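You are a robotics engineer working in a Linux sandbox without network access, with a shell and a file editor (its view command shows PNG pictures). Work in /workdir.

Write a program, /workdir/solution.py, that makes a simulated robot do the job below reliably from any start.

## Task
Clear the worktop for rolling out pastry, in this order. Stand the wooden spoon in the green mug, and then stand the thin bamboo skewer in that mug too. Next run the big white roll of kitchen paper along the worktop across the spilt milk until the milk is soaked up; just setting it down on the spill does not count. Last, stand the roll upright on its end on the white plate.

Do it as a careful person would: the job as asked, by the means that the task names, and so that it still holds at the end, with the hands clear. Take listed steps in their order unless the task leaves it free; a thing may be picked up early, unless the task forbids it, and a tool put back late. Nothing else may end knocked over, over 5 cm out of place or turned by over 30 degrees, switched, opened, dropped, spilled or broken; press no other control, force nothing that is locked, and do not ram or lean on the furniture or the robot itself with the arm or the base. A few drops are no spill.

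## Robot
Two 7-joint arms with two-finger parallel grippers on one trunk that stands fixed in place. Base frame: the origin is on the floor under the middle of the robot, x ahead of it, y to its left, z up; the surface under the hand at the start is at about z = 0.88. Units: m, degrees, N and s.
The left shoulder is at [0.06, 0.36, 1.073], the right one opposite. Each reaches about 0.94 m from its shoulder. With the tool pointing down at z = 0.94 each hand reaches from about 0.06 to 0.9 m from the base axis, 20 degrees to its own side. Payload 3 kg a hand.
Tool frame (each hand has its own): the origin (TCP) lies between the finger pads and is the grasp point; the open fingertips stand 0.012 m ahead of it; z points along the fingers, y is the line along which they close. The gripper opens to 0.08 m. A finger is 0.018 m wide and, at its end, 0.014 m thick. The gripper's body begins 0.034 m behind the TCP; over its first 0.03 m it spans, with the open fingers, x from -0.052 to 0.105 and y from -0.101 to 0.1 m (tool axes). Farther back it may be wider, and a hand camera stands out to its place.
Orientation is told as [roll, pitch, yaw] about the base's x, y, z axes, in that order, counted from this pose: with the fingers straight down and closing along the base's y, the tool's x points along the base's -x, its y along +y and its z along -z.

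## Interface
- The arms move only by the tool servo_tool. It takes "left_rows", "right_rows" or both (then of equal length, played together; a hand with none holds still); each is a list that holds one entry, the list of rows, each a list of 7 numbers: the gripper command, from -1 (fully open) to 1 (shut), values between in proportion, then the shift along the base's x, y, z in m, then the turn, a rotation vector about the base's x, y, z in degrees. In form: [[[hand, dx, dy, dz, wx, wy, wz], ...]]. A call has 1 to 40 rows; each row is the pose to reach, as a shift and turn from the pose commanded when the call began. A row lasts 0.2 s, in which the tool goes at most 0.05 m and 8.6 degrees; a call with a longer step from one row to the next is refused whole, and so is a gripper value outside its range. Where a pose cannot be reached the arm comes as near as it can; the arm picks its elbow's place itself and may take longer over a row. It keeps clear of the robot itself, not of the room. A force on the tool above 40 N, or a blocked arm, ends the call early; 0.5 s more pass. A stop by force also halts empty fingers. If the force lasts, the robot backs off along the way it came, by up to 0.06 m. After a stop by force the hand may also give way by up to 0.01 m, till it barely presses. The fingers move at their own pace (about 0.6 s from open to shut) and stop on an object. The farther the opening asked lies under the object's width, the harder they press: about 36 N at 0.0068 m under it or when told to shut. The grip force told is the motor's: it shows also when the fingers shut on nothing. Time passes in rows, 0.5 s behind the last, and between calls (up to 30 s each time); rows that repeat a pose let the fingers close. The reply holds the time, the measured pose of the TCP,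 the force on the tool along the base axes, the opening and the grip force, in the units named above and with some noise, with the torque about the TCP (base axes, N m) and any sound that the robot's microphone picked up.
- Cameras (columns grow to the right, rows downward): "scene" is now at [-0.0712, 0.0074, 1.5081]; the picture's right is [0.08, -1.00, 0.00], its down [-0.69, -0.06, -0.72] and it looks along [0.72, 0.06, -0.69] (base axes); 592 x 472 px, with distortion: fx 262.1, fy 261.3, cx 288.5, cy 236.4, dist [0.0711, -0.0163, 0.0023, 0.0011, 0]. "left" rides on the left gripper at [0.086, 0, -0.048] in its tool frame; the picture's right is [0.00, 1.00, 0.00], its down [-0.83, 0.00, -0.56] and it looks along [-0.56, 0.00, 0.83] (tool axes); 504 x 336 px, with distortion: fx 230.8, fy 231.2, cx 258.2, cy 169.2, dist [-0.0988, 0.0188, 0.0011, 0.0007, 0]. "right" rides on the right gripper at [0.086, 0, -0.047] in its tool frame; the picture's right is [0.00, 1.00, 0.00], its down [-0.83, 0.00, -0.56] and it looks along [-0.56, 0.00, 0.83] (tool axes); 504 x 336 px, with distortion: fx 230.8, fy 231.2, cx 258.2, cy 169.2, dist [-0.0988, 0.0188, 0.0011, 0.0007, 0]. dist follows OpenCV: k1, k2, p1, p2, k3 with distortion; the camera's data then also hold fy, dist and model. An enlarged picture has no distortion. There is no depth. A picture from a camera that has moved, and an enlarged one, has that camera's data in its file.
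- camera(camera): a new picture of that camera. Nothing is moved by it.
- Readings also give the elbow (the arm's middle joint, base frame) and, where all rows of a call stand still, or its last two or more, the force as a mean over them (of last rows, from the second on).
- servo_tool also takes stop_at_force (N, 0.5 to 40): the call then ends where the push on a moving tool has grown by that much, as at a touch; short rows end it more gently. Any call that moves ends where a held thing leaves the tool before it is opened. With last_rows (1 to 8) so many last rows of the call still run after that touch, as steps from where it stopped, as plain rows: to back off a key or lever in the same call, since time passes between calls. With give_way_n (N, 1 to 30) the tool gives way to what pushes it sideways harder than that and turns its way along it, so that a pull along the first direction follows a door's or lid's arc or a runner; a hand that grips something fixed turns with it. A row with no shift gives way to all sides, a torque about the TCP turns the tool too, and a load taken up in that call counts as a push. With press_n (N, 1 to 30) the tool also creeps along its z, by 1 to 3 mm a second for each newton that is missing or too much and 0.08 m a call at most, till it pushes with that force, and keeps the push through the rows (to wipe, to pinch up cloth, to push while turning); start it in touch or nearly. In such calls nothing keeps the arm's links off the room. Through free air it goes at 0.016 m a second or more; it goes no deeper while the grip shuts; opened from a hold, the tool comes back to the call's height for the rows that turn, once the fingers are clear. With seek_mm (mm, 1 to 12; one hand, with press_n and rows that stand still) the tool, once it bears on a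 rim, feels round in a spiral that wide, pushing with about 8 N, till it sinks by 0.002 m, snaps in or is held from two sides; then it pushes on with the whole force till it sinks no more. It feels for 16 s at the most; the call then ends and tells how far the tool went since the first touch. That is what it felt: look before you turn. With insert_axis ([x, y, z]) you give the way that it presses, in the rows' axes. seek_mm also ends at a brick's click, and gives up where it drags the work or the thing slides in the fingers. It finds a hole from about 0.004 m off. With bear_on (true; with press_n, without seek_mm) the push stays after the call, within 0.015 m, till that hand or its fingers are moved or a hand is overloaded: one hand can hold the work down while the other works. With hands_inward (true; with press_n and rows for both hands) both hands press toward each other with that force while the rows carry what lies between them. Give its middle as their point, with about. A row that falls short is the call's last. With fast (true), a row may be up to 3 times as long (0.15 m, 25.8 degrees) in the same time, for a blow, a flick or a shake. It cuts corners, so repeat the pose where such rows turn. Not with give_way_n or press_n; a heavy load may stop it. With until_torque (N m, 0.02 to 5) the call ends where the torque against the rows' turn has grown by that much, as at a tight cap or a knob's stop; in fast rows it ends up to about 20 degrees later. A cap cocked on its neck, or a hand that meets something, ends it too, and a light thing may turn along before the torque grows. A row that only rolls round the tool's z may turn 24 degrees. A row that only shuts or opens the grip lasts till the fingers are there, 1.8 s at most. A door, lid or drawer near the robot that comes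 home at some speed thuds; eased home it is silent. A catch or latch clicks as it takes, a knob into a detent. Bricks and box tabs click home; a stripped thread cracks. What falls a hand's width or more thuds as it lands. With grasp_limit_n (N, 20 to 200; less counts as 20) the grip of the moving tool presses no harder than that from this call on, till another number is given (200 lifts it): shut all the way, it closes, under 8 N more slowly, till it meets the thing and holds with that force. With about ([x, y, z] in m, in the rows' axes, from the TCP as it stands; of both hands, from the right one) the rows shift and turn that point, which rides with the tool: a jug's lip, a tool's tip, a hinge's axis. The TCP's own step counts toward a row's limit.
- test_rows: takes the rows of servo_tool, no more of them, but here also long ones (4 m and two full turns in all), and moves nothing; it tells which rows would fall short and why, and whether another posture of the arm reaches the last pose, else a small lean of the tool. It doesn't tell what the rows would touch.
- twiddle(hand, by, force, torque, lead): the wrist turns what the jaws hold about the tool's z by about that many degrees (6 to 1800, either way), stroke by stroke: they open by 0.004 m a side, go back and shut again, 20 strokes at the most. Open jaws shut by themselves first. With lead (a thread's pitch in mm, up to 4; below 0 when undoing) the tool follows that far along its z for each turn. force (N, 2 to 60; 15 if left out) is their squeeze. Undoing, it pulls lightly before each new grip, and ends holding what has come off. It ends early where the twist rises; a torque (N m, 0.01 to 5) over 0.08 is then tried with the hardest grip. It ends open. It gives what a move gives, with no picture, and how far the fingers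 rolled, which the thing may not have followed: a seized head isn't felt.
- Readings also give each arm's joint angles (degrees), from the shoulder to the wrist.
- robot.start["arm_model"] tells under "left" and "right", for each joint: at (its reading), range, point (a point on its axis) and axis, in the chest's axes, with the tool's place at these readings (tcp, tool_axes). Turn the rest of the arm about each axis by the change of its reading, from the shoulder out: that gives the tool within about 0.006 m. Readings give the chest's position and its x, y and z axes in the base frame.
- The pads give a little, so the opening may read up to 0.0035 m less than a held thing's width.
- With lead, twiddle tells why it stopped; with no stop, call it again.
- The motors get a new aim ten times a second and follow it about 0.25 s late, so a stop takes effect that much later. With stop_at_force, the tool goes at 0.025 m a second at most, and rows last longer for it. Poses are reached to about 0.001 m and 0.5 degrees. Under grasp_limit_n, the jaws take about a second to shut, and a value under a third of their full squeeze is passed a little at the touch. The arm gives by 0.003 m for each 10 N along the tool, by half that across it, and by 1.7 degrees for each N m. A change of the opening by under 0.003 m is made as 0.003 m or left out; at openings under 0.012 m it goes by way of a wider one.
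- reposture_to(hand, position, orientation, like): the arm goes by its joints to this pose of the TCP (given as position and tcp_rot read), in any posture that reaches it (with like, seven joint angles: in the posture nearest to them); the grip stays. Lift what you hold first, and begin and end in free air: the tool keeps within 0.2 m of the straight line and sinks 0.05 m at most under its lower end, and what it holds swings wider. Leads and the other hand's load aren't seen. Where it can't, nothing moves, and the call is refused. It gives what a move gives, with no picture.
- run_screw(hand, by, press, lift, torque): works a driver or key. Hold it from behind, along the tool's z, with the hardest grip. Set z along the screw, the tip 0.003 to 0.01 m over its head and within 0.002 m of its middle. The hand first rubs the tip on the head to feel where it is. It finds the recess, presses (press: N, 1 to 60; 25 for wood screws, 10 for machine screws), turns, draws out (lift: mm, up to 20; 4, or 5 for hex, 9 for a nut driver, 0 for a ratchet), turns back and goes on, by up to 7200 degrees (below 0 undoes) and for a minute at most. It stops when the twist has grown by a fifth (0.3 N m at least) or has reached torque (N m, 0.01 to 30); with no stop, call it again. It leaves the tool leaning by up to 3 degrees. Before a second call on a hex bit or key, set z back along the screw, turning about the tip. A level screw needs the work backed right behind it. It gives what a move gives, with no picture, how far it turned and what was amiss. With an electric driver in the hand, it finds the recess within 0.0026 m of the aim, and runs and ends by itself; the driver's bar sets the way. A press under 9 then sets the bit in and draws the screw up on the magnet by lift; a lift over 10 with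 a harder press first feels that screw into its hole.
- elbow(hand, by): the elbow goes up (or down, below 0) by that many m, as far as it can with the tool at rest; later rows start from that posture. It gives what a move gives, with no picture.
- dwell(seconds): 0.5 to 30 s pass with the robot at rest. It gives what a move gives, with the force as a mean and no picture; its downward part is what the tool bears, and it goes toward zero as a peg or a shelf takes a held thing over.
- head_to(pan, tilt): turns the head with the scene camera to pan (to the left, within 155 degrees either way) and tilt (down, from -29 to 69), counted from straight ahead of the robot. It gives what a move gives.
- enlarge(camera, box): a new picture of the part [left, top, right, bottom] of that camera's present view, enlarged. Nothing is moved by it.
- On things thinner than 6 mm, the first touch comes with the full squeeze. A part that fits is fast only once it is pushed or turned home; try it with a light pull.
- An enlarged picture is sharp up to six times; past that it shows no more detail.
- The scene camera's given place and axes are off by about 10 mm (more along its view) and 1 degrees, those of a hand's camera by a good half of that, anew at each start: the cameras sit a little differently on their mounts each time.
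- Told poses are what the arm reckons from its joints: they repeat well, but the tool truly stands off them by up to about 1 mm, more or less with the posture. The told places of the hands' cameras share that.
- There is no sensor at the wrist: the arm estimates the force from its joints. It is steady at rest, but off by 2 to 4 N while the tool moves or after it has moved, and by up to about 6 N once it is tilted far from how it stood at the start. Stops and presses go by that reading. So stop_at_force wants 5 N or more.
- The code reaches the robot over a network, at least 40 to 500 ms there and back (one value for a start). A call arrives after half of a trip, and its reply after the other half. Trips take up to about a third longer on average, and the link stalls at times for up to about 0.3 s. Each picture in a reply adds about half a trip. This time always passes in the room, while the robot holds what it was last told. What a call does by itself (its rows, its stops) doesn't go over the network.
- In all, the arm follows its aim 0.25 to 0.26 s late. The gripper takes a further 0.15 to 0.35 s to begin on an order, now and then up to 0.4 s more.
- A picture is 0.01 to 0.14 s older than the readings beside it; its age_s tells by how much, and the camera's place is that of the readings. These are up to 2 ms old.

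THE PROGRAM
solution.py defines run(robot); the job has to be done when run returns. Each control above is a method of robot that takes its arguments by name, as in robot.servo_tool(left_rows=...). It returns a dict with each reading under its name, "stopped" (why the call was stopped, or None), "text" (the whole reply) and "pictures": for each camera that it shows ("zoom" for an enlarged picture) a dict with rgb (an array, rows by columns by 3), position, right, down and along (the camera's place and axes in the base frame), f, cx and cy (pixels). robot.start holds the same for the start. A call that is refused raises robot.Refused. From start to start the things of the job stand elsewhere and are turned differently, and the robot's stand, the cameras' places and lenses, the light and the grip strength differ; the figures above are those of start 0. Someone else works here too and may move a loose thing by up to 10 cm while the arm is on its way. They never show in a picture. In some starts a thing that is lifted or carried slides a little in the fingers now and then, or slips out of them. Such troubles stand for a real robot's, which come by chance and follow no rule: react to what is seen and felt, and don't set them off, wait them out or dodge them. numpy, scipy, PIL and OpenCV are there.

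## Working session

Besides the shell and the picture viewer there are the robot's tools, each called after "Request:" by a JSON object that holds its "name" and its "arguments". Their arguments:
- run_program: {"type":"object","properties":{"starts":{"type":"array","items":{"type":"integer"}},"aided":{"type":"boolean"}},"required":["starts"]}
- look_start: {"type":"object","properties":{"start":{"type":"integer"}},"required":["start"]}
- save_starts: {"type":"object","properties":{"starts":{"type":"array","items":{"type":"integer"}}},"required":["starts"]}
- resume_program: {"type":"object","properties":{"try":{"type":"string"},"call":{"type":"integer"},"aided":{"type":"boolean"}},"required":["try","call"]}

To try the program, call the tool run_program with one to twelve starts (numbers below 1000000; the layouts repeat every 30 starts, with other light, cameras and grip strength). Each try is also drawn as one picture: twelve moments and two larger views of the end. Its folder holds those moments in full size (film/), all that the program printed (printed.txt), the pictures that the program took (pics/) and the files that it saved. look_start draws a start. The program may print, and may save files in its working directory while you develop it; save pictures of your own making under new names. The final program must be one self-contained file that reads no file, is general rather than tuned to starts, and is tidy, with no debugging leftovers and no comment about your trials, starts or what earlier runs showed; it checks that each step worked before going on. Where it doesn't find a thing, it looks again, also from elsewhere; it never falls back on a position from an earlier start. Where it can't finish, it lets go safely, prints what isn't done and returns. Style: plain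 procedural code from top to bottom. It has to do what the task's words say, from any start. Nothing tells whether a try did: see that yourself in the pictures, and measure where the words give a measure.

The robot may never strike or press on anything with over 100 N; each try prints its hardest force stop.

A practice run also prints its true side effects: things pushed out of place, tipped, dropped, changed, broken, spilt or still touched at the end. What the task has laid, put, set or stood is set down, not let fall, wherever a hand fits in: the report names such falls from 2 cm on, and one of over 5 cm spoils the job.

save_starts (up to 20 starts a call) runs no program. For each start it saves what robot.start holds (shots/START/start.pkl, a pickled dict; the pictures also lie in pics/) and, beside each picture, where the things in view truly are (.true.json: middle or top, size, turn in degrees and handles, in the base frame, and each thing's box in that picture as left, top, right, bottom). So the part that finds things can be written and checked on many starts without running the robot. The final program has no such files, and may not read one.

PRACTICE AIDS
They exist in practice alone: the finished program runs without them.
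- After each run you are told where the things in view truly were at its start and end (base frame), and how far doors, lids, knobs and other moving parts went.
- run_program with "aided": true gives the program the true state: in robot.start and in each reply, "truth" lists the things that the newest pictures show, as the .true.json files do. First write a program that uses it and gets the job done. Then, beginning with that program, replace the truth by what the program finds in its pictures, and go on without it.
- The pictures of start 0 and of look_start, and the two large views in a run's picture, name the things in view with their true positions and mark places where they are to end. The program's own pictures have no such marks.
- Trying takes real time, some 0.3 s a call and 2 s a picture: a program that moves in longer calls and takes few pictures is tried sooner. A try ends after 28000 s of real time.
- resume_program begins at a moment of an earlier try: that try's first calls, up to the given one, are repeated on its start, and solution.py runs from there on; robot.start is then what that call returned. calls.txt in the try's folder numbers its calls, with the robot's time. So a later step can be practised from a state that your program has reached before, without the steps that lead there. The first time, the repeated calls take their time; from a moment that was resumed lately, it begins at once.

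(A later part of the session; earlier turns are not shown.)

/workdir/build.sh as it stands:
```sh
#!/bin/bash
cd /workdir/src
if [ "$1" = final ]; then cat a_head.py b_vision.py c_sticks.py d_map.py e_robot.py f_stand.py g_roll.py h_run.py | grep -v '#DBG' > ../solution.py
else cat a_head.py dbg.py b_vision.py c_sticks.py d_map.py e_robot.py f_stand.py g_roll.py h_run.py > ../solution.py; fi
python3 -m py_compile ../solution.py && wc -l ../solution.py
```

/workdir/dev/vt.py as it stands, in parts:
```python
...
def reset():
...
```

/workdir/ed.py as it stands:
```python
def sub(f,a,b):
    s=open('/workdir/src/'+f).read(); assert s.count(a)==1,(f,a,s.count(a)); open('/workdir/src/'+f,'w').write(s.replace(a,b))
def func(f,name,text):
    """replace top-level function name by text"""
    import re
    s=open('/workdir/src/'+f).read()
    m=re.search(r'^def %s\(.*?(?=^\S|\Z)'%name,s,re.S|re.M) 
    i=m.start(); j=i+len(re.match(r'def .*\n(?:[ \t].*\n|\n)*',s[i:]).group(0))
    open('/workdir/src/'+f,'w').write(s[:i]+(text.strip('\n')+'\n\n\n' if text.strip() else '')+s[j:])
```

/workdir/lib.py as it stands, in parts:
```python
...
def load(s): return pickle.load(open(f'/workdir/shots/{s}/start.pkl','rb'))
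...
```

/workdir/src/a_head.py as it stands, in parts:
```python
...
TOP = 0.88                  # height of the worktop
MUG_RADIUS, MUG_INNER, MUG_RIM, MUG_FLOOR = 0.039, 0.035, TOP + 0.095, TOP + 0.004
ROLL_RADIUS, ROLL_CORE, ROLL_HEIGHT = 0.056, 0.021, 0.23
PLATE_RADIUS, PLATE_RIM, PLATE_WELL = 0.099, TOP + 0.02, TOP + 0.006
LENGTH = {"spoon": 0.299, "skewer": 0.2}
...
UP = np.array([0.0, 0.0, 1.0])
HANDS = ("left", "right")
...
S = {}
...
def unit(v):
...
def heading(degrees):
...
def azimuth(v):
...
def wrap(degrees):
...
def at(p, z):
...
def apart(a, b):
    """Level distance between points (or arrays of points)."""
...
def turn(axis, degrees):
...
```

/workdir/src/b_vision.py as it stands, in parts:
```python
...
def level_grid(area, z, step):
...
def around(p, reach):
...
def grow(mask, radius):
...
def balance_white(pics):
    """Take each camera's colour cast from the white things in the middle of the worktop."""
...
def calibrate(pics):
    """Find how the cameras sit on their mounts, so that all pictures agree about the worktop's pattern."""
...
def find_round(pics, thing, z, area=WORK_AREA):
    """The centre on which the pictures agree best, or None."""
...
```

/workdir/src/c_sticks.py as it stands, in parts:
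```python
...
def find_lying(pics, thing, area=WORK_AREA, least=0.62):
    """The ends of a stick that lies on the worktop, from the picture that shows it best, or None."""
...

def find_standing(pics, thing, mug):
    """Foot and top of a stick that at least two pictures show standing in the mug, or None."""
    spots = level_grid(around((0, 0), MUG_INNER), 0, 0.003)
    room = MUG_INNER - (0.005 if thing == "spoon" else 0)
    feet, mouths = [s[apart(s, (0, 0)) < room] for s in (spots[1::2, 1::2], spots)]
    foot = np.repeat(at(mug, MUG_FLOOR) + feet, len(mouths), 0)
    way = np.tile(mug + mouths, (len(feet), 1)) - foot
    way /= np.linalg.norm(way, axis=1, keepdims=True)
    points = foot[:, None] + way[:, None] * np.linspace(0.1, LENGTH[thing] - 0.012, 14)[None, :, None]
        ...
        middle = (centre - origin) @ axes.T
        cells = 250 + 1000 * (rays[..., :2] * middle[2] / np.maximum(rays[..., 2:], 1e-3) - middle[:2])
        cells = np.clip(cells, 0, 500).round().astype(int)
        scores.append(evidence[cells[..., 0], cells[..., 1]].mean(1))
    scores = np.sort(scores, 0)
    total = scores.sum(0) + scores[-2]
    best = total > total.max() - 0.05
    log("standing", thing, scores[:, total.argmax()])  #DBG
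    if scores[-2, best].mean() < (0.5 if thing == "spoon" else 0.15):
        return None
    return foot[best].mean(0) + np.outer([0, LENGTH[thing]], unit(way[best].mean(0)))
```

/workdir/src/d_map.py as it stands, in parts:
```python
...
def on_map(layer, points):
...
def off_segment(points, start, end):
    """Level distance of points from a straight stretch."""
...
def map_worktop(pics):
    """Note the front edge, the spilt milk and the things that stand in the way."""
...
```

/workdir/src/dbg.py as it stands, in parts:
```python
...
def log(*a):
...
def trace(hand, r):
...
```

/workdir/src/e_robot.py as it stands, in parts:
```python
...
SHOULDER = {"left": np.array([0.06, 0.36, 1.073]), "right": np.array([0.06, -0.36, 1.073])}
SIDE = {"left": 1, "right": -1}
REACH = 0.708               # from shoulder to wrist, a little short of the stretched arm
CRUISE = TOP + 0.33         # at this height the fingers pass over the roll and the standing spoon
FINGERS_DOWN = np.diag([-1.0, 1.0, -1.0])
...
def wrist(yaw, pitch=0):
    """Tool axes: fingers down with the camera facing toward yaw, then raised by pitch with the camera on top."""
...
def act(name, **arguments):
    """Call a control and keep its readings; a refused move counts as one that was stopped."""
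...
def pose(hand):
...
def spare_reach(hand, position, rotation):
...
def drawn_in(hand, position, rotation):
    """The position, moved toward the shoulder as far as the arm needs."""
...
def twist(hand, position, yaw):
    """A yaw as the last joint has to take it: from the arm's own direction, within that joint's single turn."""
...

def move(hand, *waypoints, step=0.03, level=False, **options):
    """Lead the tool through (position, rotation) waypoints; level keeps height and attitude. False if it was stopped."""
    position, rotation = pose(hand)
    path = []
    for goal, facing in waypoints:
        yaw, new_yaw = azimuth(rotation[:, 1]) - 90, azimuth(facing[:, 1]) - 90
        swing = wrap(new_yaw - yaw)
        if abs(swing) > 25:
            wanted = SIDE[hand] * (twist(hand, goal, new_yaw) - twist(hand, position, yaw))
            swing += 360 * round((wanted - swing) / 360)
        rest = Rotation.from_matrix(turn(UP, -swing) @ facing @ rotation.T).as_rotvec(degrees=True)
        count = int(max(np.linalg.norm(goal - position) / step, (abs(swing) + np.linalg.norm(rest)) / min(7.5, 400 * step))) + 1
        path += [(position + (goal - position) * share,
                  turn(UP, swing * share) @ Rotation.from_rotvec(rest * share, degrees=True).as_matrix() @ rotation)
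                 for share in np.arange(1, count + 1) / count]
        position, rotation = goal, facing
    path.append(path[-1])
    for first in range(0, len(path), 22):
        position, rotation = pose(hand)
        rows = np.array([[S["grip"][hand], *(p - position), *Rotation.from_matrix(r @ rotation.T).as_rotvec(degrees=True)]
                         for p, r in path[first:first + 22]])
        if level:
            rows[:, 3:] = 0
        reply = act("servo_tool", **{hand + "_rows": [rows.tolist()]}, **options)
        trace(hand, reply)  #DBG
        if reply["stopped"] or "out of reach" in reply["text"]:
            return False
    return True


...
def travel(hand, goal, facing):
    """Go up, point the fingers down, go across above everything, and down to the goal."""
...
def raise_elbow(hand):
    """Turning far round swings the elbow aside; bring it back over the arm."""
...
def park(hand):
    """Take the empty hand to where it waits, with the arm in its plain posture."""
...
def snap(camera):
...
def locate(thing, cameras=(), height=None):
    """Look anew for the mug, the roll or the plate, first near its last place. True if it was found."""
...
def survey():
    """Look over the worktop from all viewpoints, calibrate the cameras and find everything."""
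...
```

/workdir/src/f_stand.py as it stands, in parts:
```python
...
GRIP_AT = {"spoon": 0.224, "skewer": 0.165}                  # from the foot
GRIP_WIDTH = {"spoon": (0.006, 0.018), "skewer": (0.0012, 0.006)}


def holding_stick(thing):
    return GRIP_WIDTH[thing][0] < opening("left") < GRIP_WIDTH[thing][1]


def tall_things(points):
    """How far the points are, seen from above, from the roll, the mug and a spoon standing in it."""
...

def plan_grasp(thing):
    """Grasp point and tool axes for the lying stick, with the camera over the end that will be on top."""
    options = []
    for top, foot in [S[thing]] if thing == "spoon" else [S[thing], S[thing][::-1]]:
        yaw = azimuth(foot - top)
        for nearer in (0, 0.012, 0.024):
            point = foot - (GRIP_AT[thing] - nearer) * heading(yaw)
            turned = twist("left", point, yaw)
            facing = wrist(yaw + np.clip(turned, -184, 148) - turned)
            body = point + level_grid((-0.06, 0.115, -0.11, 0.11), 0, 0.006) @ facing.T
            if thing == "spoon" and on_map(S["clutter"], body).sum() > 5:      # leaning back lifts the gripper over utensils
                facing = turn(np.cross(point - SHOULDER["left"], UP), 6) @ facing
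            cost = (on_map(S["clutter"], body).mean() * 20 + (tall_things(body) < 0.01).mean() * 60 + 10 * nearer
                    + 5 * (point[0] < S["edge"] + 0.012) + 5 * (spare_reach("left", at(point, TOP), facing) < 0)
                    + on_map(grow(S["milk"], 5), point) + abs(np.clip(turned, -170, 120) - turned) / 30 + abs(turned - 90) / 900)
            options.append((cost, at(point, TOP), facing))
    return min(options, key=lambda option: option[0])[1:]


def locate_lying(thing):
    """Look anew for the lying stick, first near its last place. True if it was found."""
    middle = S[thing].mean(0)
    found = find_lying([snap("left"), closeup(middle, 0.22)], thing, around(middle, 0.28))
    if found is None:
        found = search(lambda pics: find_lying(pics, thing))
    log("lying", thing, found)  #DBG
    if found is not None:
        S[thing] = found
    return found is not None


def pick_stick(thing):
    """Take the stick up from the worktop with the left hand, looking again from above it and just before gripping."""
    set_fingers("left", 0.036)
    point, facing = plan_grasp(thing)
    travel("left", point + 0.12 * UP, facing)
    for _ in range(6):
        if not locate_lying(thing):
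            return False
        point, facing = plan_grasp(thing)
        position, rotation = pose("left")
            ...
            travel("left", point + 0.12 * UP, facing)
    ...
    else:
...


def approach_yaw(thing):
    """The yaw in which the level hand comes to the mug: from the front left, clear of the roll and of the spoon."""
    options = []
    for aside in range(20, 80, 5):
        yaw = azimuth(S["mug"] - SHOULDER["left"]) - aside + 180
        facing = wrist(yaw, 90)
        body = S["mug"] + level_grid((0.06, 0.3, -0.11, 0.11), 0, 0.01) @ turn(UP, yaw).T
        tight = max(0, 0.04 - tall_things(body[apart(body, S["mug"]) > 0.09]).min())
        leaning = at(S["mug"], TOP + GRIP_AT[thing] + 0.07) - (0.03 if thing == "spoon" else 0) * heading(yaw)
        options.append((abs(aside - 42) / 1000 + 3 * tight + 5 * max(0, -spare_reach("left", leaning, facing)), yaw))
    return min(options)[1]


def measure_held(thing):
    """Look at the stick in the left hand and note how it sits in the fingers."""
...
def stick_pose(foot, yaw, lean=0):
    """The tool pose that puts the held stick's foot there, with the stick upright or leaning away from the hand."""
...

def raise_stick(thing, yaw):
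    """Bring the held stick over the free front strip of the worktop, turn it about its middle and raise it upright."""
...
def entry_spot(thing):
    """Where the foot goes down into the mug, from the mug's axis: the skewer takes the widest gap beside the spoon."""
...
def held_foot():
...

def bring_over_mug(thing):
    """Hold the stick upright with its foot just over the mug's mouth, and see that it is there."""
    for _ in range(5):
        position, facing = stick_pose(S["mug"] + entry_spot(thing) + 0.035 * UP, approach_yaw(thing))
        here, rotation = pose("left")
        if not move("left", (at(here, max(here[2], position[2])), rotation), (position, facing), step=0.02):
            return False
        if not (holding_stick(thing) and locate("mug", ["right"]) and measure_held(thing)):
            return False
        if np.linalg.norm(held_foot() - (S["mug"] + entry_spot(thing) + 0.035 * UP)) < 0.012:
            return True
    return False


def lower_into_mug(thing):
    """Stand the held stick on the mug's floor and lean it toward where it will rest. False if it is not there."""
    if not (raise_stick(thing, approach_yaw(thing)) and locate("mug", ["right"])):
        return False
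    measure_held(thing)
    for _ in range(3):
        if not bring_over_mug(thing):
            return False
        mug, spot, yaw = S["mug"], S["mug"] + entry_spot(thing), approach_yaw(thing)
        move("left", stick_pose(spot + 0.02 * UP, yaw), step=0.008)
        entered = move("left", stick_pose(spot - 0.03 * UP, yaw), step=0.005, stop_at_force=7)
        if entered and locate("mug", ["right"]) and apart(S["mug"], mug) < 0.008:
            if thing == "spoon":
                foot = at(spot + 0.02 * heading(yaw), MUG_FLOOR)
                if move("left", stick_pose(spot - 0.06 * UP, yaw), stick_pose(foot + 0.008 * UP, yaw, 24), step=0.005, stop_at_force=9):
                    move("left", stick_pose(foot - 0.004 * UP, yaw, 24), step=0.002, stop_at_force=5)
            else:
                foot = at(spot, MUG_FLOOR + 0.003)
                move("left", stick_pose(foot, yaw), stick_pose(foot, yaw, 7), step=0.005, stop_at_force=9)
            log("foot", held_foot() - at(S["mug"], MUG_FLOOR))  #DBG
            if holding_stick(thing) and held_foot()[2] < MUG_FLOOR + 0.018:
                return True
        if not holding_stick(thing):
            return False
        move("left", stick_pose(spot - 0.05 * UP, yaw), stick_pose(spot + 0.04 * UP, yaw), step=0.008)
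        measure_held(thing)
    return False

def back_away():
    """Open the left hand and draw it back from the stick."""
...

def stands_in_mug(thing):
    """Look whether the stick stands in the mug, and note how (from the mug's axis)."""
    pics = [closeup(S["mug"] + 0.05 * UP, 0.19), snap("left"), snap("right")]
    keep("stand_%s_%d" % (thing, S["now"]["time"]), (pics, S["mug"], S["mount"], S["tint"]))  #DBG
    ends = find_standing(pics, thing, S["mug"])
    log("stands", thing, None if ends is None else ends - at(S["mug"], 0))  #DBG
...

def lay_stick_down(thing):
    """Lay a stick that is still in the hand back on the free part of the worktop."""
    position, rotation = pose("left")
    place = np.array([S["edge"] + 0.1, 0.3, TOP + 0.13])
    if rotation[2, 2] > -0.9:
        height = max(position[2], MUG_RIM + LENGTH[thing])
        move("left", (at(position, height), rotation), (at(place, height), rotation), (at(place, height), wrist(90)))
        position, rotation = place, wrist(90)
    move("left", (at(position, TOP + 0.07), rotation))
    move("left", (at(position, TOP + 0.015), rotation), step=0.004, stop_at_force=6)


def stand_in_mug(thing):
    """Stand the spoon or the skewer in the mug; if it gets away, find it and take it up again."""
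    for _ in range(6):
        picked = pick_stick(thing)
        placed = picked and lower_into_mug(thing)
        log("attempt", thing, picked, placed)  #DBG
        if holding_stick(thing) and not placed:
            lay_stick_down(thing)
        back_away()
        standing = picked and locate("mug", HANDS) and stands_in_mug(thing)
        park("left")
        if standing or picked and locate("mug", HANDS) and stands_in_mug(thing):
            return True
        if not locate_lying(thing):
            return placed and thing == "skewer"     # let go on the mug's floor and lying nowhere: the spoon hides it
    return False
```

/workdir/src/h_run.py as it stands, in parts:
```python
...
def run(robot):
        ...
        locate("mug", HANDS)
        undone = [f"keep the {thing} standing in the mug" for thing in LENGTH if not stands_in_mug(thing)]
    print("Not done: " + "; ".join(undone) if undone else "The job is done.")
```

```bash
cd /workdir && ./lg 013 37 60 90 all | cut -c1-170; grep -h "passed its limit" runs/013_start37/log.txt | cut -c100-700; ./lg 013 37 160 235 all | cut -c1-150
```

```text
61.8 l [0.6909,0.4891,0.9997] [-0.2,0.0,-87.8] F [1.2,-0.3,-0.1] op 0.0356 0.0 q [-22,21,12,102,-5,58,-96] 
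61.8 lying spoon [[0.6874 0.5568 0.887 ] [0.6995 0.259 0.887 ]]
64.7 l [0.6909,0.4832,0.9151] [-0.2,0.0,-87.8] F [0.0,-1.2,-0.4] op 0.0356 0.0 q [-21,27,11,105,-7,48,-94] 
64.7 low look [[0.6883 0.5623 0.887 ] [0.6987 0.2645 0.887 ]]
66.8 l [0.6903,0.4832,0.898] [0.1,0.0,-87.5] F [0.7,-1.1,2.1] op 0.0356 0.0 q [-21,28,11,106,-7,46,-94] 
68.6 l [0.6904,0.4829,0.8923] [0.0,0.0,-87.4] F [-0.7,0.8,6.1] op 0.0356 0.8 q [-21,29,11,106,-7,46,-94] 
69.7 l [0.6905,0.4828,0.8924] [0.0,0.0,-87.5] F [0.3,-0.5,0.4] op 0.0245 3.3 q [-21,29,11,106,-7,46,-94] stopped in row 1 (left hand): the force on the tool passed its li
69.7 attempt spoon False False
71.2 l [0.6908,0.4828,0.8924] [0.0,0.0,-87.5] F [0.5,-0.7,0.6] op 0.04 0.1 q [-21,29,11,106,-7,46,-94] 
73.8 l [0.6907,0.4828,1.0125] [0.0,0.0,-87.5] F [1.8,-2.0,-0.6] op 0.04 0.0 q [-22,20,12,101,-5,60,-96] 
77.2 l [0.6008,0.4198,1.2396] [0.3,-9.7,-60.0] F [0.9,-1.0,-1.1] op 0.04 0.0 q [-22,-6,12,101,10,81,-72] 
77.2 lying spoon [[0.6857 0.5624 0.887 ] [0.7035 0.265 0.887 ]]
79.0 l [0.6008,0.4199,1.2395] [0.1,-10.2,-60.0] F [0.8,-0.2,-0.6] op 0.0356 0.0 q [-22,-6,11,101,11,81,-72] 
82.4 l [0.6899,0.489,1.0007] [-0.1,0.2,-86.5] F [-0.2,-0.7,0.1] op 0.0356 0.0 q [-22,20,12,102,-5,58,-95] 
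82.4 lying spoon [[0.6869 0.5574 0.887 ] [0.7003 0.2597 0.887 ]]
85.4 l [0.69,0.4825,0.9144] [-0.1,0.2,-87.5] F [1.2,0.5,-0.6] op 0.0356 0.1 q [-21,27,11,106,-7,48,-94] 
85.4 low look [[0.6873 0.5625 0.887 ] [0.6992 0.2647 0.887 ]]
87.5 l [0.6901,0.4843,0.8983] [0.5,-0.3,-87.5] F [0.6,-0.5,-1.8] op 0.0356 0.0 q [-21,28,11,106,-7,46,-94] 
89.2 l [0.6902,0.484,0.8927] [-0.1,0.2,-87.5] F [1.8,-0.5,-0.3] op 0.0356 0.0 q [-21,29,10,106,-7,46,-94] stopped in row 6 (left hand): FORCE 
11, 106, -7, 46, -94] stopped in row 1 (left hand): the force on the tool passed its limit at 40 N (the readings are from after the stop); the commanded pose is now the measured one
160.3 l [0.6352,0.2643,0.8979] [0.0,0.4,75.9] F [2.0,-1.8,-0.6] op 0.0364 0.1 q [-12,21,22,120,-11,41,93] 
162.0 l [0.6348,0.2642,0.8928] [-0.2,-0.2,75.9] F [1.3,-0.1,0.1] op 0.0364 0.0 q [-12,21,22,120,-12,40,94] stopped in row 5 (left hand): FORCE 
163.7 l [0.6347,0.2641,0.8928] [-0.2,-0.2,75.9] F [1.4,-0.3,-0.2] op 0.0025 44.5 q [-12,21,22,120,-12,40,94] 
165.3 l [0.6354,0.2642,0.9229] [-0.2,-0.2,76.0] F [1.4,-1.3,-0.7] op 0.0025 44.2 q [-12,18,22,120,-10,44,92] 
168.2 l [0.6672,0.3458,1.0098] [-0.2,-0.1,89.9] F [1.1,0.0,-0.1] op 0.0025 44.1 q [-15,14,18,110,-5,56,95] 
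171.2 l [0.6664,0.3454,1.0955] [0.8,51.9,120.1] F [3.4,-0.7,0.1] op 0.0 32.7 q [-28,3,20,120,62,55,74] stopped in row 13 (left hand): the held thing l
171.2 attempt skewer True False
172.8 l [0.6664,0.3456,1.0957] [0.6,51.8,119.8] F [4.5,-0.2,1.3] op 0.04 0.1 q [-28,3,20,120,62,55,73] 
175.2 l [0.6246,0.4212,1.1739] [0.6,51.8,119.8] F [4.3,-0.4,-0.4] op 0.04 0.1 q [-34,-4,13,118,57,70,76] 
175.2 locate mug [0.9638 0.3772 0.975 ] 0.4
175.2 standing skewer [-0.3767 -0. -0. ]
175.2 stands skewer None
181.7 l [0.6127,0.42,1.224] [0.0,-4.5,21.5] F [-0.4,-0.2,-0.1] op 0.04 0.1 q [-24,-4,18,102,0,78,15] 
185.1 l [0.5996,0.4201,1.2403] [0.0,-10.4,-59.8] F [1.8,-0.3,-0.3] op 0.04 0.1 q [-21,-6,10,102,11,81,-72] 
185.1 locate mug [0.9636 0.3771 0.975 ] 0.2
185.1 standing skewer [-0.2007 -0.0001 -0. ]
185.1 stands skewer None
185.1 lying skewer [[0.7376 0.2173 0.882 ] [0.6458 0.3938 0.882 ]]
188.4 l [0.5995,0.4201,1.2403] [0.0,-10.4,-59.8] F [1.8,-0.2,-0.1] op 0.036 0.1 q [-21,-6,10,102,11,81,-72] 
191.7 l [0.662,0.3636,0.9998] [-0.1,0.4,-62.4] F [1.8,-1.3,0.1] op 0.036 0.1 q [-18,14,19,112,-6,55,-59] 
191.7 lying skewer [[0.7384 0.215 0.882 ] [0.6467 0.3915 0.882 ]]
194.6 l [0.6623,0.3615,0.9146] [0.1,-0.2,-62.4] F [1.5,-0.5,-1.0] op 0.036 0.1 q [-17,21,18,116,-9,44,-57] 
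194.6 low look [[0.7368 0.219 0.882 ] [0.645 0.3956 0.882 ]]
196.7 l [0.6619,0.3612,0.8981] [0.1,-0.2,-62.9] F [2.1,-1.1,-0.1] op 0.036 0.1 q [-17,23,17,116,-10,42,-57] 
198.5 l [0.6622,0.3619,0.8929] [-0.4,0.0,-62.4] F [0.9,-0.6,0.3] op 0.036 0.1 q [-17,24,17,115,-10,42,-56] stopped in row 6 (left hand): FORCE 
200.1 l [0.6622,0.3619,0.8929] [-0.4,0.0,-62.4] F [1.0,-0.7,0.3] op 0.0022 43.8 q [-17,24,17,115,-10,42,-56] 
201.7 l [0.662,0.3616,0.9222] [-0.4,0.0,-62.4] F [0.3,-1.2,-0.2] op 0.0022 44.1 q [-17,21,18,115,-8,46,-57] 
206.8 l [0.5998,0.3909,1.0109] [-0.1,0.1,22.9] F [0.2,-1.0,1.1] op 0.0022 43.9 q [-17,3,14,125,-1,53,20] 
209.8 l [0.6674,0.3462,1.0096] [0.0,0.1,90.2] F [0.0,-2.2,-0.1] op 0.0022 44.1 q [-9,14,11,110,-3,56,94] 
214.8 l [0.6666,0.3456,1.1348] [43.9,89.4,-175.2] F [3.5,1.0,-1.2] op 0.0022 43.7 q [-22,-2,12,133,120,60,42] 
214.8 locate mug [0.9626 0.3764 0.975 ] 1.2
214.8 held skewer (([-0.168 , 0. , 0.0111]),([ 1. ,-0. , 0.0085]))
220.2 l [0.9729,0.4015,1.1778] [-176.2,89.2,-35.2] F [3.6,1.9,0.6] op 0.0022 44.1 q [-12,59,9,39,91,46,78] 
220.2 locate mug [0.9625 0.3766 0.975 ] 0.2
220.2 held skewer (([-0.1683, 0. , 0.0134]),([ 1. ,-0. ,-0.0088]))
222.3 l [0.9728,0.4008,1.1636] [-9.9,89.6,131.1] F [2.6,0.4,0.3] op 0.0022 43.7 q [-12,59,9,40,90,46,78] 
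225.3 l [0.9735,0.4014,1.1132] [-8.9,89.6,132.2] F [2.7,2.0,0.3] op 0.0022 43.7 q [-13,61,11,43,93,46,71] 
225.3 locate mug [0.9628 0.3766 0.975 ] 0.3
230.0 l [0.9873,0.3882,1.0563] [-0.2,82.1,141.0] F [2.4,1.6,-0.6] op 0.0022 44.0 q [-8,76,4,23,84,44,85] 
230.0 foot [0.0169 0.0179 0.0037]
230.0 attempt skewer True True
231.7 l [0.9872,0.3881,1.0562] [-0.1,82.1,141.0] F [2.5,1.4,-0.4] op 0.0403 0.1 q [-8,76,4,24,84,44,85] 
232.8 l [0.9759,0.4004,1.0607] [-0.1,82.1,141.1] F [3.0,1.3,0.7] op 0.0403 0.0 q [-8,86,1,6,80,47,95] left OOR: row 2 (row 2: joint 4 at its end (1 is
232.8 locate mug [0.963 0.3765 0.975 ] 0.2
232.8 standing skewer [-0.3619 0.9788 0.9954]
232.8 stands skewer [[-0.011 0.028 0.884 ] [ 0.0746 -0.0234 1.0573]]
```

```bash
cd /workdir && python3 - <<'E'
from ed import *
sub('e_robot.py','''def move(hand, *waypoints''','''def strain(hand, position, rotation):
    """By how much a pose asks too much of the arm's length or of its last joint; nought if it is comfortable."""
    offset, spare = position - 0.207 * rotation[:, 2] - SHOULDER[hand], spare_reach(hand, position, rotation)
    span = REACH - spare
    slope = 12 + np.degrees(np.arccos(min(1, (span ** 2 + 0.0475) / (0.786 * span))))
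    forearm = turn(np.cross(UP, offset), slope) @ offset @ rotation
    return max(0, -spare) + max(0, SIDE[hand] * azimuth(-forearm) - 110) / 1000


def move(hand, *waypoints''')
func('e_robot.py','set_fingers','''
def set_fingers(hand, width, force=200):
    S["grip"][hand] = float(np.clip(1 - width / 0.04, -1, 1))
    reply = act("servo_tool", **{hand + "_rows": [[[S["grip"][hand], 0, 0, 0, 0, 0, 0]] * 3]}, grasp_limit_n=force)
    trace(hand, reply)  #DBG
''')
sub('f_stand.py','''GRIP_WIDTH = {"spoon": (0.006, 0.018), "skewer": (0.0012, 0.006)}
''','''GRIP_WIDTH = {"spoon": (0.006, 0.018), "skewer": (0.0012, 0.006)}
GRIP_FORCE = {"spoon": 200, "skewer": 20}
SAG = {"spoon": 28, "skewer": 5}                             # degrees by which it may droop in the fingers
LEAN = {"spoon": 24, "skewer": 8}                            # degrees at which it is let go in the mug
FOOT_CLEAR = 0.025                                           # an upright stick is carried with its foot so low
GRIPPER = level_grid((-0.06, 0.115, -0.11, 0.11), 0, 0.006)  # outline of the gripper's body, in tool axes
''')
func('f_stand.py','plan_grasp','''
def plan_grasp(thing):
    """Grasp point, tool axes, length that sticks out on the side away from the camera, and whether that is a spoon's handle."""
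    options = []
    for backward, (top, foot) in enumerate((S[thing], S[thing][::-1])):
        yaw, backward = azimuth(foot - top), backward and thing == "spoon"
        for length in np.arange(GRIP_AT[thing] - 0.024 * backward, 0.08, -0.01):
            point = at(foot - length * heading(yaw), TOP)
            turned = twist("left", point, yaw)
            askew = np.clip(turned, -190, 112) - turned
            facing = wrist(yaw + askew)
            body = point + GRIPPER @ facing.T
            crowded = on_map(S["clutter"], body).mean()
            if thing == "spoon" and crowded > 0.005:        # leaning back lifts the gripper over the utensils there
                facing = turn(np.cross(point - SHOULDER["left"], UP), 6) @ facing
            blocked = (2 * (tall_things(body) < 0.01).mean() ** 0.25 + (spare_reach("left", point, facing) < 0) + (askew / 15) ** 2
                       + on_map(S["clutter"], body[apart(body, point) < 0.03]).mean()
                       + 0.5 * sum(apart(point, missed) < 0.02 for missed in S["missed"]))
            awkward = (2 * crowded + 0.8 * (point[0] < S["edge"] + 0.012) + 0.2 * on_map(S["spill"], point)
                       + abs(turned - 90) / 900)
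            detour = 5 * (GRIP_AT[thing] - length) if ready_grip(thing, length, backward) else 1.2 + abs(length - LENGTH[thing] / 2)
            options.append((5 * blocked + awkward + detour, point, facing, length, backward))
    return min(options, key=lambda option: option[0])[1:]


def ready_grip(thing, length, backward):
    """Whether the stick can go into the mug with this grip; with any other it is first laid out at the front."""
    return length > GRIP_AT[thing] - 0.025 and not backward
''')
func('f_stand.py','pick_stick','''
def reach_for_stick(thing):
    """Bring the open left hand down over the lying stick, looking again from above it and from close by."""
    set_fingers("left", 0.036)
    for _ in range(7):
        point, facing, *_ = plan = plan_grasp(thing)
        position, rotation = pose("left")
        if apart(position, point) > 0.03 or rotation[:, 0] @ facing[:, 0] < 0.95 or position[2] > TOP + 0.15:
            travel("left", point + 0.12 * UP, facing)
        else:
            if move("left", (point + 0.08 * UP, facing), (point + 0.035 * UP, facing), step=0.012):
                ends = find_lying([snap("left")], thing, around(point, 0.26), 0.35)
                log("low look", ends, plan[2:])  #DBG
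                foot = point - plan[2] * facing[:, 0]
                if ends is not None and off_segment(point, *ends) < 0.008 and apart(ends, foot).min() < 0.03:
                    return plan
            move("left", (point + 0.12 * UP, facing), step=0.015)
        if not locate_lying(thing):
            break
    S["missed"].append(point)
    return None


def pick_stick(thing):
    """Take the stick up with the fingertips on the worktop. True if it is in the hand, ready to go into the mug."""
    plan = reach_for_stick(thing)
    if plan is None:
        return False
    point, facing, length, backward = plan
    if move("left", (point + 0.02 * UP, facing), step=0.004, stop_at_force=8):
        move("left", (point + (0.005 if point[0] > S["edge"] + 0.012 else 0.0125) * UP, facing), step=0.002, stop_at_force=5)
        set_fingers("left", 0, GRIP_FORCE[thing])
    if not holding_stick(thing):
        S["missed"].append(point)
        return False
    S["held"] = np.array([-length, 0, 0.01]), np.array([1.0, 0, 0])
    return bring_to_front(thing, -90 if backward else 90) and ready_grip(thing, length, backward)


def front_pose(thing, yaw, height):
    """The tool pose that holds the level stick with its middle over the free front strip of the worktop."""
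    middle = np.array([S["edge"] + 0.115, 0.44, height])
    return middle + (S["held"][0][0] + 0.45 * LENGTH[thing]) * heading(yaw), wrist(yaw)


def bring_to_front(thing, yaw):
    """Lift the level stick, carry it to the front strip and turn it there about its middle to this yaw."""
    position, rotation = pose("left")
    first, low = azimuth(rotation[:, 1]) - 90, TOP + 0.06 + 0.8 * GRIP_AT[thing] * np.sin(np.radians(SAG[thing]))
    there = front_pose(thing, first, low)[0]
    swing = twist("left", there, yaw) - twist("left", position, first)
    swept = np.linspace(position, there, 12)[:, None, None] + level_grid((S["held"][0][0], 0.1, -0.1, 0.1), 0, 0.02) @ rotation.T
    beam = np.abs((swept[0] - position) @ rotation[:, 1]) < 0.025 + (((swept[0] - position) @ rotation[:, 0]) > -0.06)
    height = CRUISE if tall_things(swept[:, beam]).min() < 0 or position[0] > S["edge"] + 0.27 else low
    turning = [front_pose(thing, angle, low) for angle in first + np.linspace(0, swing, int(abs(swing) / 20) + 2)]
    return (move("left", (position + 0.02 * UP, rotation), step=0.007)
            and move("left", (drawn_in("left", at(position, height), rotation), rotation), (at(there, height), wrist(first)), *turning)
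            and holding_stick(thing))
''')
func('f_stand.py','approach_yaw','''
def approach_yaw(thing):
    """The yaw in which the level hand comes to the mug: from the front left, clear of the roll and of the spoon."""
    spot, options = S["mug"] + entry_spot(thing), []
    for aside in range(15, 80, 5):
        yaw = azimuth(S["mug"] - SHOULDER["left"]) - aside + 180
        body = S["mug"] + level_grid((0.06, 0.3, -0.11, 0.11), 0, 0.01) @ turn(UP, yaw).T
        tight = max(0, 0.04 - tall_things(body[apart(body, S["mug"]) > 0.09]).min())
        effort = strain("left", *stick_pose(spot + 0.035 * UP, yaw)) + strain("left", *rest_pose(thing, yaw, LEAN[thing] / 3))
        options.append((abs(aside - 42) / 1000 + 3 * tight + 5 * effort, yaw))
    return min(options)[1]
''')
func('f_stand.py','raise_stick','''
def rest_pose(thing, yaw, lean, above=0):
    """The tool pose with the stick's foot on the mug's floor; the spoon's foot goes to the near side as it leans."""
    foot = at(S["mug"] + entry_spot(thing), MUG_FLOOR + above)
    return stick_pose(foot + (thing == "spoon") * 0.02 * lean / LEAN[thing] * heading(yaw), yaw, lean)


def raise_stick(thing):
    """Swing the stick upright over the front strip, with its foot close over the worktop."""
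    raise_elbow("left")
    place, yaw, length = pose("left")[0], approach_yaw(thing), -S["held"][0][0]
    rising = [(at(place, max(place[2], TOP + FOOT_CLEAR + length * np.sin(np.radians(min(90, pitch + SAG[thing]))))),
               wrist(90 + wrap(yaw - 90) * pitch / 90, pitch)) for pitch in (15, 30, 45, 60, 75, 90)]
    return move("left", *rising) and holding_stick(thing)
''')
func('f_stand.py','bring_over_mug','''
def bring_over_mug(thing):
    """Carry the upright stick low to the mug, hold its foot just over the mouth, and see that it is there."""
    for _ in range(5):
        foot, goal, yaw = held_foot(), S["mug"] + entry_spot(thing) + 0.035 * UP, approach_yaw(thing)
        beside = foot + max(0, apart(foot, S["mug"]) - 0.115) * unit(at(S["mug"] - foot, 0))
        if on_map(grow(S["clutter"], 8), np.linspace(foot, beside, 30)).any():
            beside = foot
        if not move("left", *(stick_pose(point, yaw) for point in (beside, at(beside, goal[2]), goal))):
            return False
        if not (holding_stick(thing) and locate("mug", ["right"]) and measure_held(thing)):
            return False
        if np.linalg.norm(held_foot() - (S["mug"] + entry_spot(thing) + 0.035 * UP)) < 0.012:
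            return True
    return False
''')
func('f_stand.py','lower_into_mug','''
def lower_into_mug(thing):
    """Stand the held stick on the mug's floor and lean it toward where it will rest. False if it is not there."""
    if not (raise_stick(thing) and locate("mug", ["right"])):
        return False
    measure_held(thing)
    for _ in range(3):
        if not bring_over_mug(thing):
            return False
        mug, spot, yaw = S["mug"], S["mug"] + entry_spot(thing), approach_yaw(thing)
        move("left", stick_pose(spot + 0.02 * UP, yaw), step=0.008)
        entered = move("left", stick_pose(spot - 0.03 * UP, yaw), step=0.005, stop_at_force=7)
        if entered and locate("mug", ["right"]) and apart(S["mug"], mug) < 0.008:
            lean = min(range(LEAN[thing], -1, -4), key=lambda angle: strain("left", *rest_pose(thing, yaw, angle)))
            if thing == "skewer":
                move("left", rest_pose(thing, yaw, 0, 0.003), rest_pose(thing, yaw, lean, 0.003), step=0.005, stop_at_force=9)
            elif move("left", stick_pose(spot - 0.06 * UP, yaw), rest_pose(thing, yaw, lean, 0.008), step=0.005, stop_at_force=9):
                move("left", rest_pose(thing, yaw, lean, -0.006), step=0.002, stop_at_force=5)
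            log("foot", held_foot() - at(S["mug"], MUG_FLOOR), "lean", lean, "yaw", yaw)  #DBG
            if holding_stick(thing) and held_foot()[2] < MUG_FLOOR + 0.018:
                return True
        if not holding_stick(thing):
            return False
        move("left", stick_pose(spot - 0.05 * UP, yaw), stick_pose(spot + 0.04 * UP, yaw), step=0.008)
        measure_held(thing)
    return False
''')
func('f_stand.py','lay_stick_down','''
def lay_stick_down(thing):
    """Lay the stick that is in the hand on the free front strip of the worktop."""
    position, rotation = pose("left")
    if rotation[2, 2] > -0.9:
        place, height = front_pose(thing, 90, TOP + 0.15), max(position[2], MUG_RIM + 0.03 - S["held"][0][0])
        move("left", (at(position, height), rotation), (at(place[0], height), rotation), (at(place[0], height), place[1]), place)
    position, rotation = pose("left")
    move("left", (at(position, TOP + 0.06), rotation), step=0.012)
    move("left", (at(position, TOP + 0.016), rotation), step=0.004, stop_at_force=6)
''')
func('f_stand.py','stand_in_mug','''
def stand_in_mug(thing):
    """Stand the spoon or the skewer in the mug; if it gets away, find it and take it up again."""
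    S["missed"] = []
    for _ in range(12):
        picked = pick_stick(thing)
        placed = picked and lower_into_mug(thing)
        log("attempt", thing, picked, placed)  #DBG
        if holding_stick(thing) and not placed:
            lay_stick_down(thing)
        back_away()
        standing = picked and locate("mug", HANDS) and stands_in_mug(thing, placed)
        park("left")
        if standing or picked and locate("mug", HANDS) and stands_in_mug(thing, placed):
            return True
        if not locate_lying(thing):
            return placed and thing == "skewer"     # let go on the mug's floor and lying nowhere: the spoon hides it
    return False
''')
sub('f_stand.py','''def stands_in_mug(thing):
    """Look whether the stick stands in the mug, and note how (from the mug's axis)."""''','''def stands_in_mug(thing, placed):
    """Look whether the stick stands in the mug, and note how. Less has to show of a skewer that was let go in there."""''')
sub('f_stand.py','find_standing(pics, thing, S["mug"])','find_standing(pics, thing, S["mug"], 0.5 if thing == "spoon" else 0.05 if placed else 0.2)')
sub('c_sticks.py','def find_standing(pics, thing, mug):','def find_standing(pics, thing, mug, least):')
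sub('c_sticks.py','< (0.5 if thing == "spoon" else 0.15):','< least:')
sub('h_run.py','if not stands_in_mug(thing)]','if not stands_in_mug(thing, True)]')
E
./build.sh
cat > dev/t8.py <<'E'
exec(open('/workdir/dev/vt.py').read())
import re,glob
for f in glob.glob('/workdir/runs/013_start*/log.txt'):
  for l in open(f):
    m=re.match(r'[\d.]+\s+l (\[.*?\]) (\[.*?\]) F .* q (\[.*?\])',l)
    if m:
        p,a,q=[np.array(eval(x)) for x in m.groups()]
        R=Rotation.from_euler('xyz',a,degrees=True).as_matrix()@FINGERS_DOWN
        if R[2,2]>-0.8 and (q[6]>84 or q[3]<45):
            offset, spare = p - 0.207 * R[:, 2] - SHOULDER['left'], spare_reach('left', p, R)
            span=REACH-spare; slope = 12 + np.degrees(np.arccos(min(1, (span ** 2 + 0.0475) / (0.786 * span))))
            print(q,round(azimuth(-(turn(np.cross(UP, offset), slope) @ offset @ R))),round(spare,3))
E
python3 dev/t8.py | sort -u | head -24
```

```text
1210 ../solution.py
[  3  64 -20  33  69  42 118] 116 -0.007
[  6  34 -19  72  73  41 102] 98 0.058
[ -4  10  15 106  64  39  90] 80 0.175
[ -5  47   2  48  61  34 110] 104 0.006
[ -6  46   4  51  63  34 107] 100 0.011
[ -8  59 -19  22  66  84 109] 105 -0.01
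[ -8  74 -18   6  87  56 110] 88 -0.0
[ -8  75 -18   6  86  58 110] 88 0.0
[ -8  75 -18   6  86  58 110] 88 0.001
[ -8  75 -18   6  86  58 110] 89 0.0
[ -8  75 -18   6  87  54 109] 87 0.0
[ -9  74 -18   5  86  58 111] 89 0.001
[ -9  75 -18   5  86  58 111] 89 0.001
[ 1 24 18 96 66 30 87] 76 0.134
[ 2 25 17 95 63 29 90] 78 0.13
[ 2 25 17 95 63 30 91] 79 0.13
[ 2 25 17 95 64 29 90] 78 0.131
[ 6 19  6 95 70 41 86] 77 0.13
[-12  59   9  39  91  46  78] 73 -0.003
[-12  59   9  40  90  46  78] 72 -0.001
[-13  61  11  43  93  46  71] 66 0.002
[-7 46  8 57 69 29 97] 89 0.022
[-8 76  4 23 84 44 85] 76 -0.009
[-8 76  4 24 84 44 85] 76 -0.009
```

```bash
cd /workdir && python3 - <<'E'
from ed import *
sub('e_robot.py','azimuth(-forearm) - 110)','azimuth(-forearm) - 100)')
sub('f_stand.py','''    swept = np.linspace(position, there, 12)[:, None, None] + level_grid((S["held"][0][0], 0.1, -0.1, 0.1), 0, 0.02) @ rotation.T
    beam = np.abs((swept[0] - position) @ rotation[:, 1]) < 0.025 + (((swept[0] - position) @ rotation[:, 0]) > -0.06)
    height = CRUISE if tall_things(swept[:, beam]).min() < 0 or position[0] > S["edge"] + 0.27 else low
''','''    outline = np.vstack([GRIPPER[::4, ::4].reshape(-1, 3), np.linspace(S["held"][0], 0, 12)])
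    swept = np.linspace(position, there, 12)[:, None] + outline @ rotation.T
    height = CRUISE if tall_things(swept).min() < 0 or position[0] > S["edge"] + 0.27 else low
''')
sub('f_stand.py','''                       + abs(turned - 90) / 900)
''','''                       + abs(turned - 90) / 900 - 0.15 * hovering(point, facing))
''')
sub('f_stand.py','''        position, rotation = pose("left")
        if apart(position, point) > 0.03 or rotation[:, 0] @ facing[:, 0] < 0.95 or position[2] > TOP + 0.15:
''','''        if not hovering(point, facing):
''')
sub('f_stand.py','''def plan_grasp(thing):''','''def hovering(point, facing):
    position, rotation = pose("left")
    return apart(position, point) < 0.03 and rotation[:, 0] @ facing[:, 0] > 0.95 and position[2] < TOP + 0.15


def plan_grasp(thing):''')
sub('f_stand.py','''        point, facing, *_ = plan = plan_grasp(thing)
''','''        point, facing, length, _ = plan = plan_grasp(thing)
''')
sub('f_stand.py','foot = point - plan[2] * facing[:, 0]','foot = point - length * facing[:, 0]')
E
./build.sh
cat > dev/t9.py <<'E'
exec(open('/workdir/dev/vt.py').read())
np.set_printoptions(precision=3)
import glob
for d in sys.argv[1:]:
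    P=pickle.load(open(d+'/survey.pkl','rb')); reset(); balance_white(P); calibrate(P)
    S.update(standing={},missed=[],now={'left_position':[0.6,0.42,1.24],'left_tcp_rot':[0,-10,-60]})
    for thing, z in (("mug", MUG_RIM), ("roll", TOP + ROLL_HEIGHT), ("plate", PLATE_RIM)): S[thing] = find_round(P[::2], thing, z)
    for thing in LENGTH: S[thing] = find_lying(P[-4:], thing)
    map_worktop(P)
    for th in LENGTH:
        t=time.time(); p,f,l,b=plan_grasp(th); print(d,th,p,round(azimuth(f[:,1])-90),round(f[2,2],3),round(l,3),b,round(time.time()-t,2))
        S['held']=np.array([-l,0,.01]),np.array([1.,0,0]); t=time.time(); print('   yaw',approach_yaw(th),round(time.time()-t,2))
        S['standing']['spoon']=np.array([[-0.017,0.022,0.884],[0.0792,-0.1035,1.1378]])
E
python3 dev/t9.py runs/013_start37 runs/013_start62 runs/012_start68
```

```text
1214 ../solution.py
runs/013_start37 spoon [0.691 0.491 0.88 ] -88 -1.0 0.224 0 0.01
   yaw 141.13059438262687 0.0
runs/013_start37 skewer [0.579 0.185 0.88 ] 83 -1.0 0.165 0 0.01
   yaw 141.13059438262687 0.09
runs/013_start62 spoon [0.699 0.475 0.88 ] -98 -0.995 0.224 0 0.01
   yaw 123.92015582287303 0.0
runs/013_start62 skewer [0.517 0.408 0.88 ] -64 -1.0 0.165 False 0.01
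   yaw 123.92015582287303 0.08
runs/012_start68 spoon [0.696 0.444 0.88 ] 87 -1.0 0.224 0 0.01
   yaw 121.66652439862337 0.0
runs/012_start68 skewer [0.569 0.223 0.88 ] 34 -1.0 0.165 False 0.01
   yaw 121.66652439862337 0.09
```

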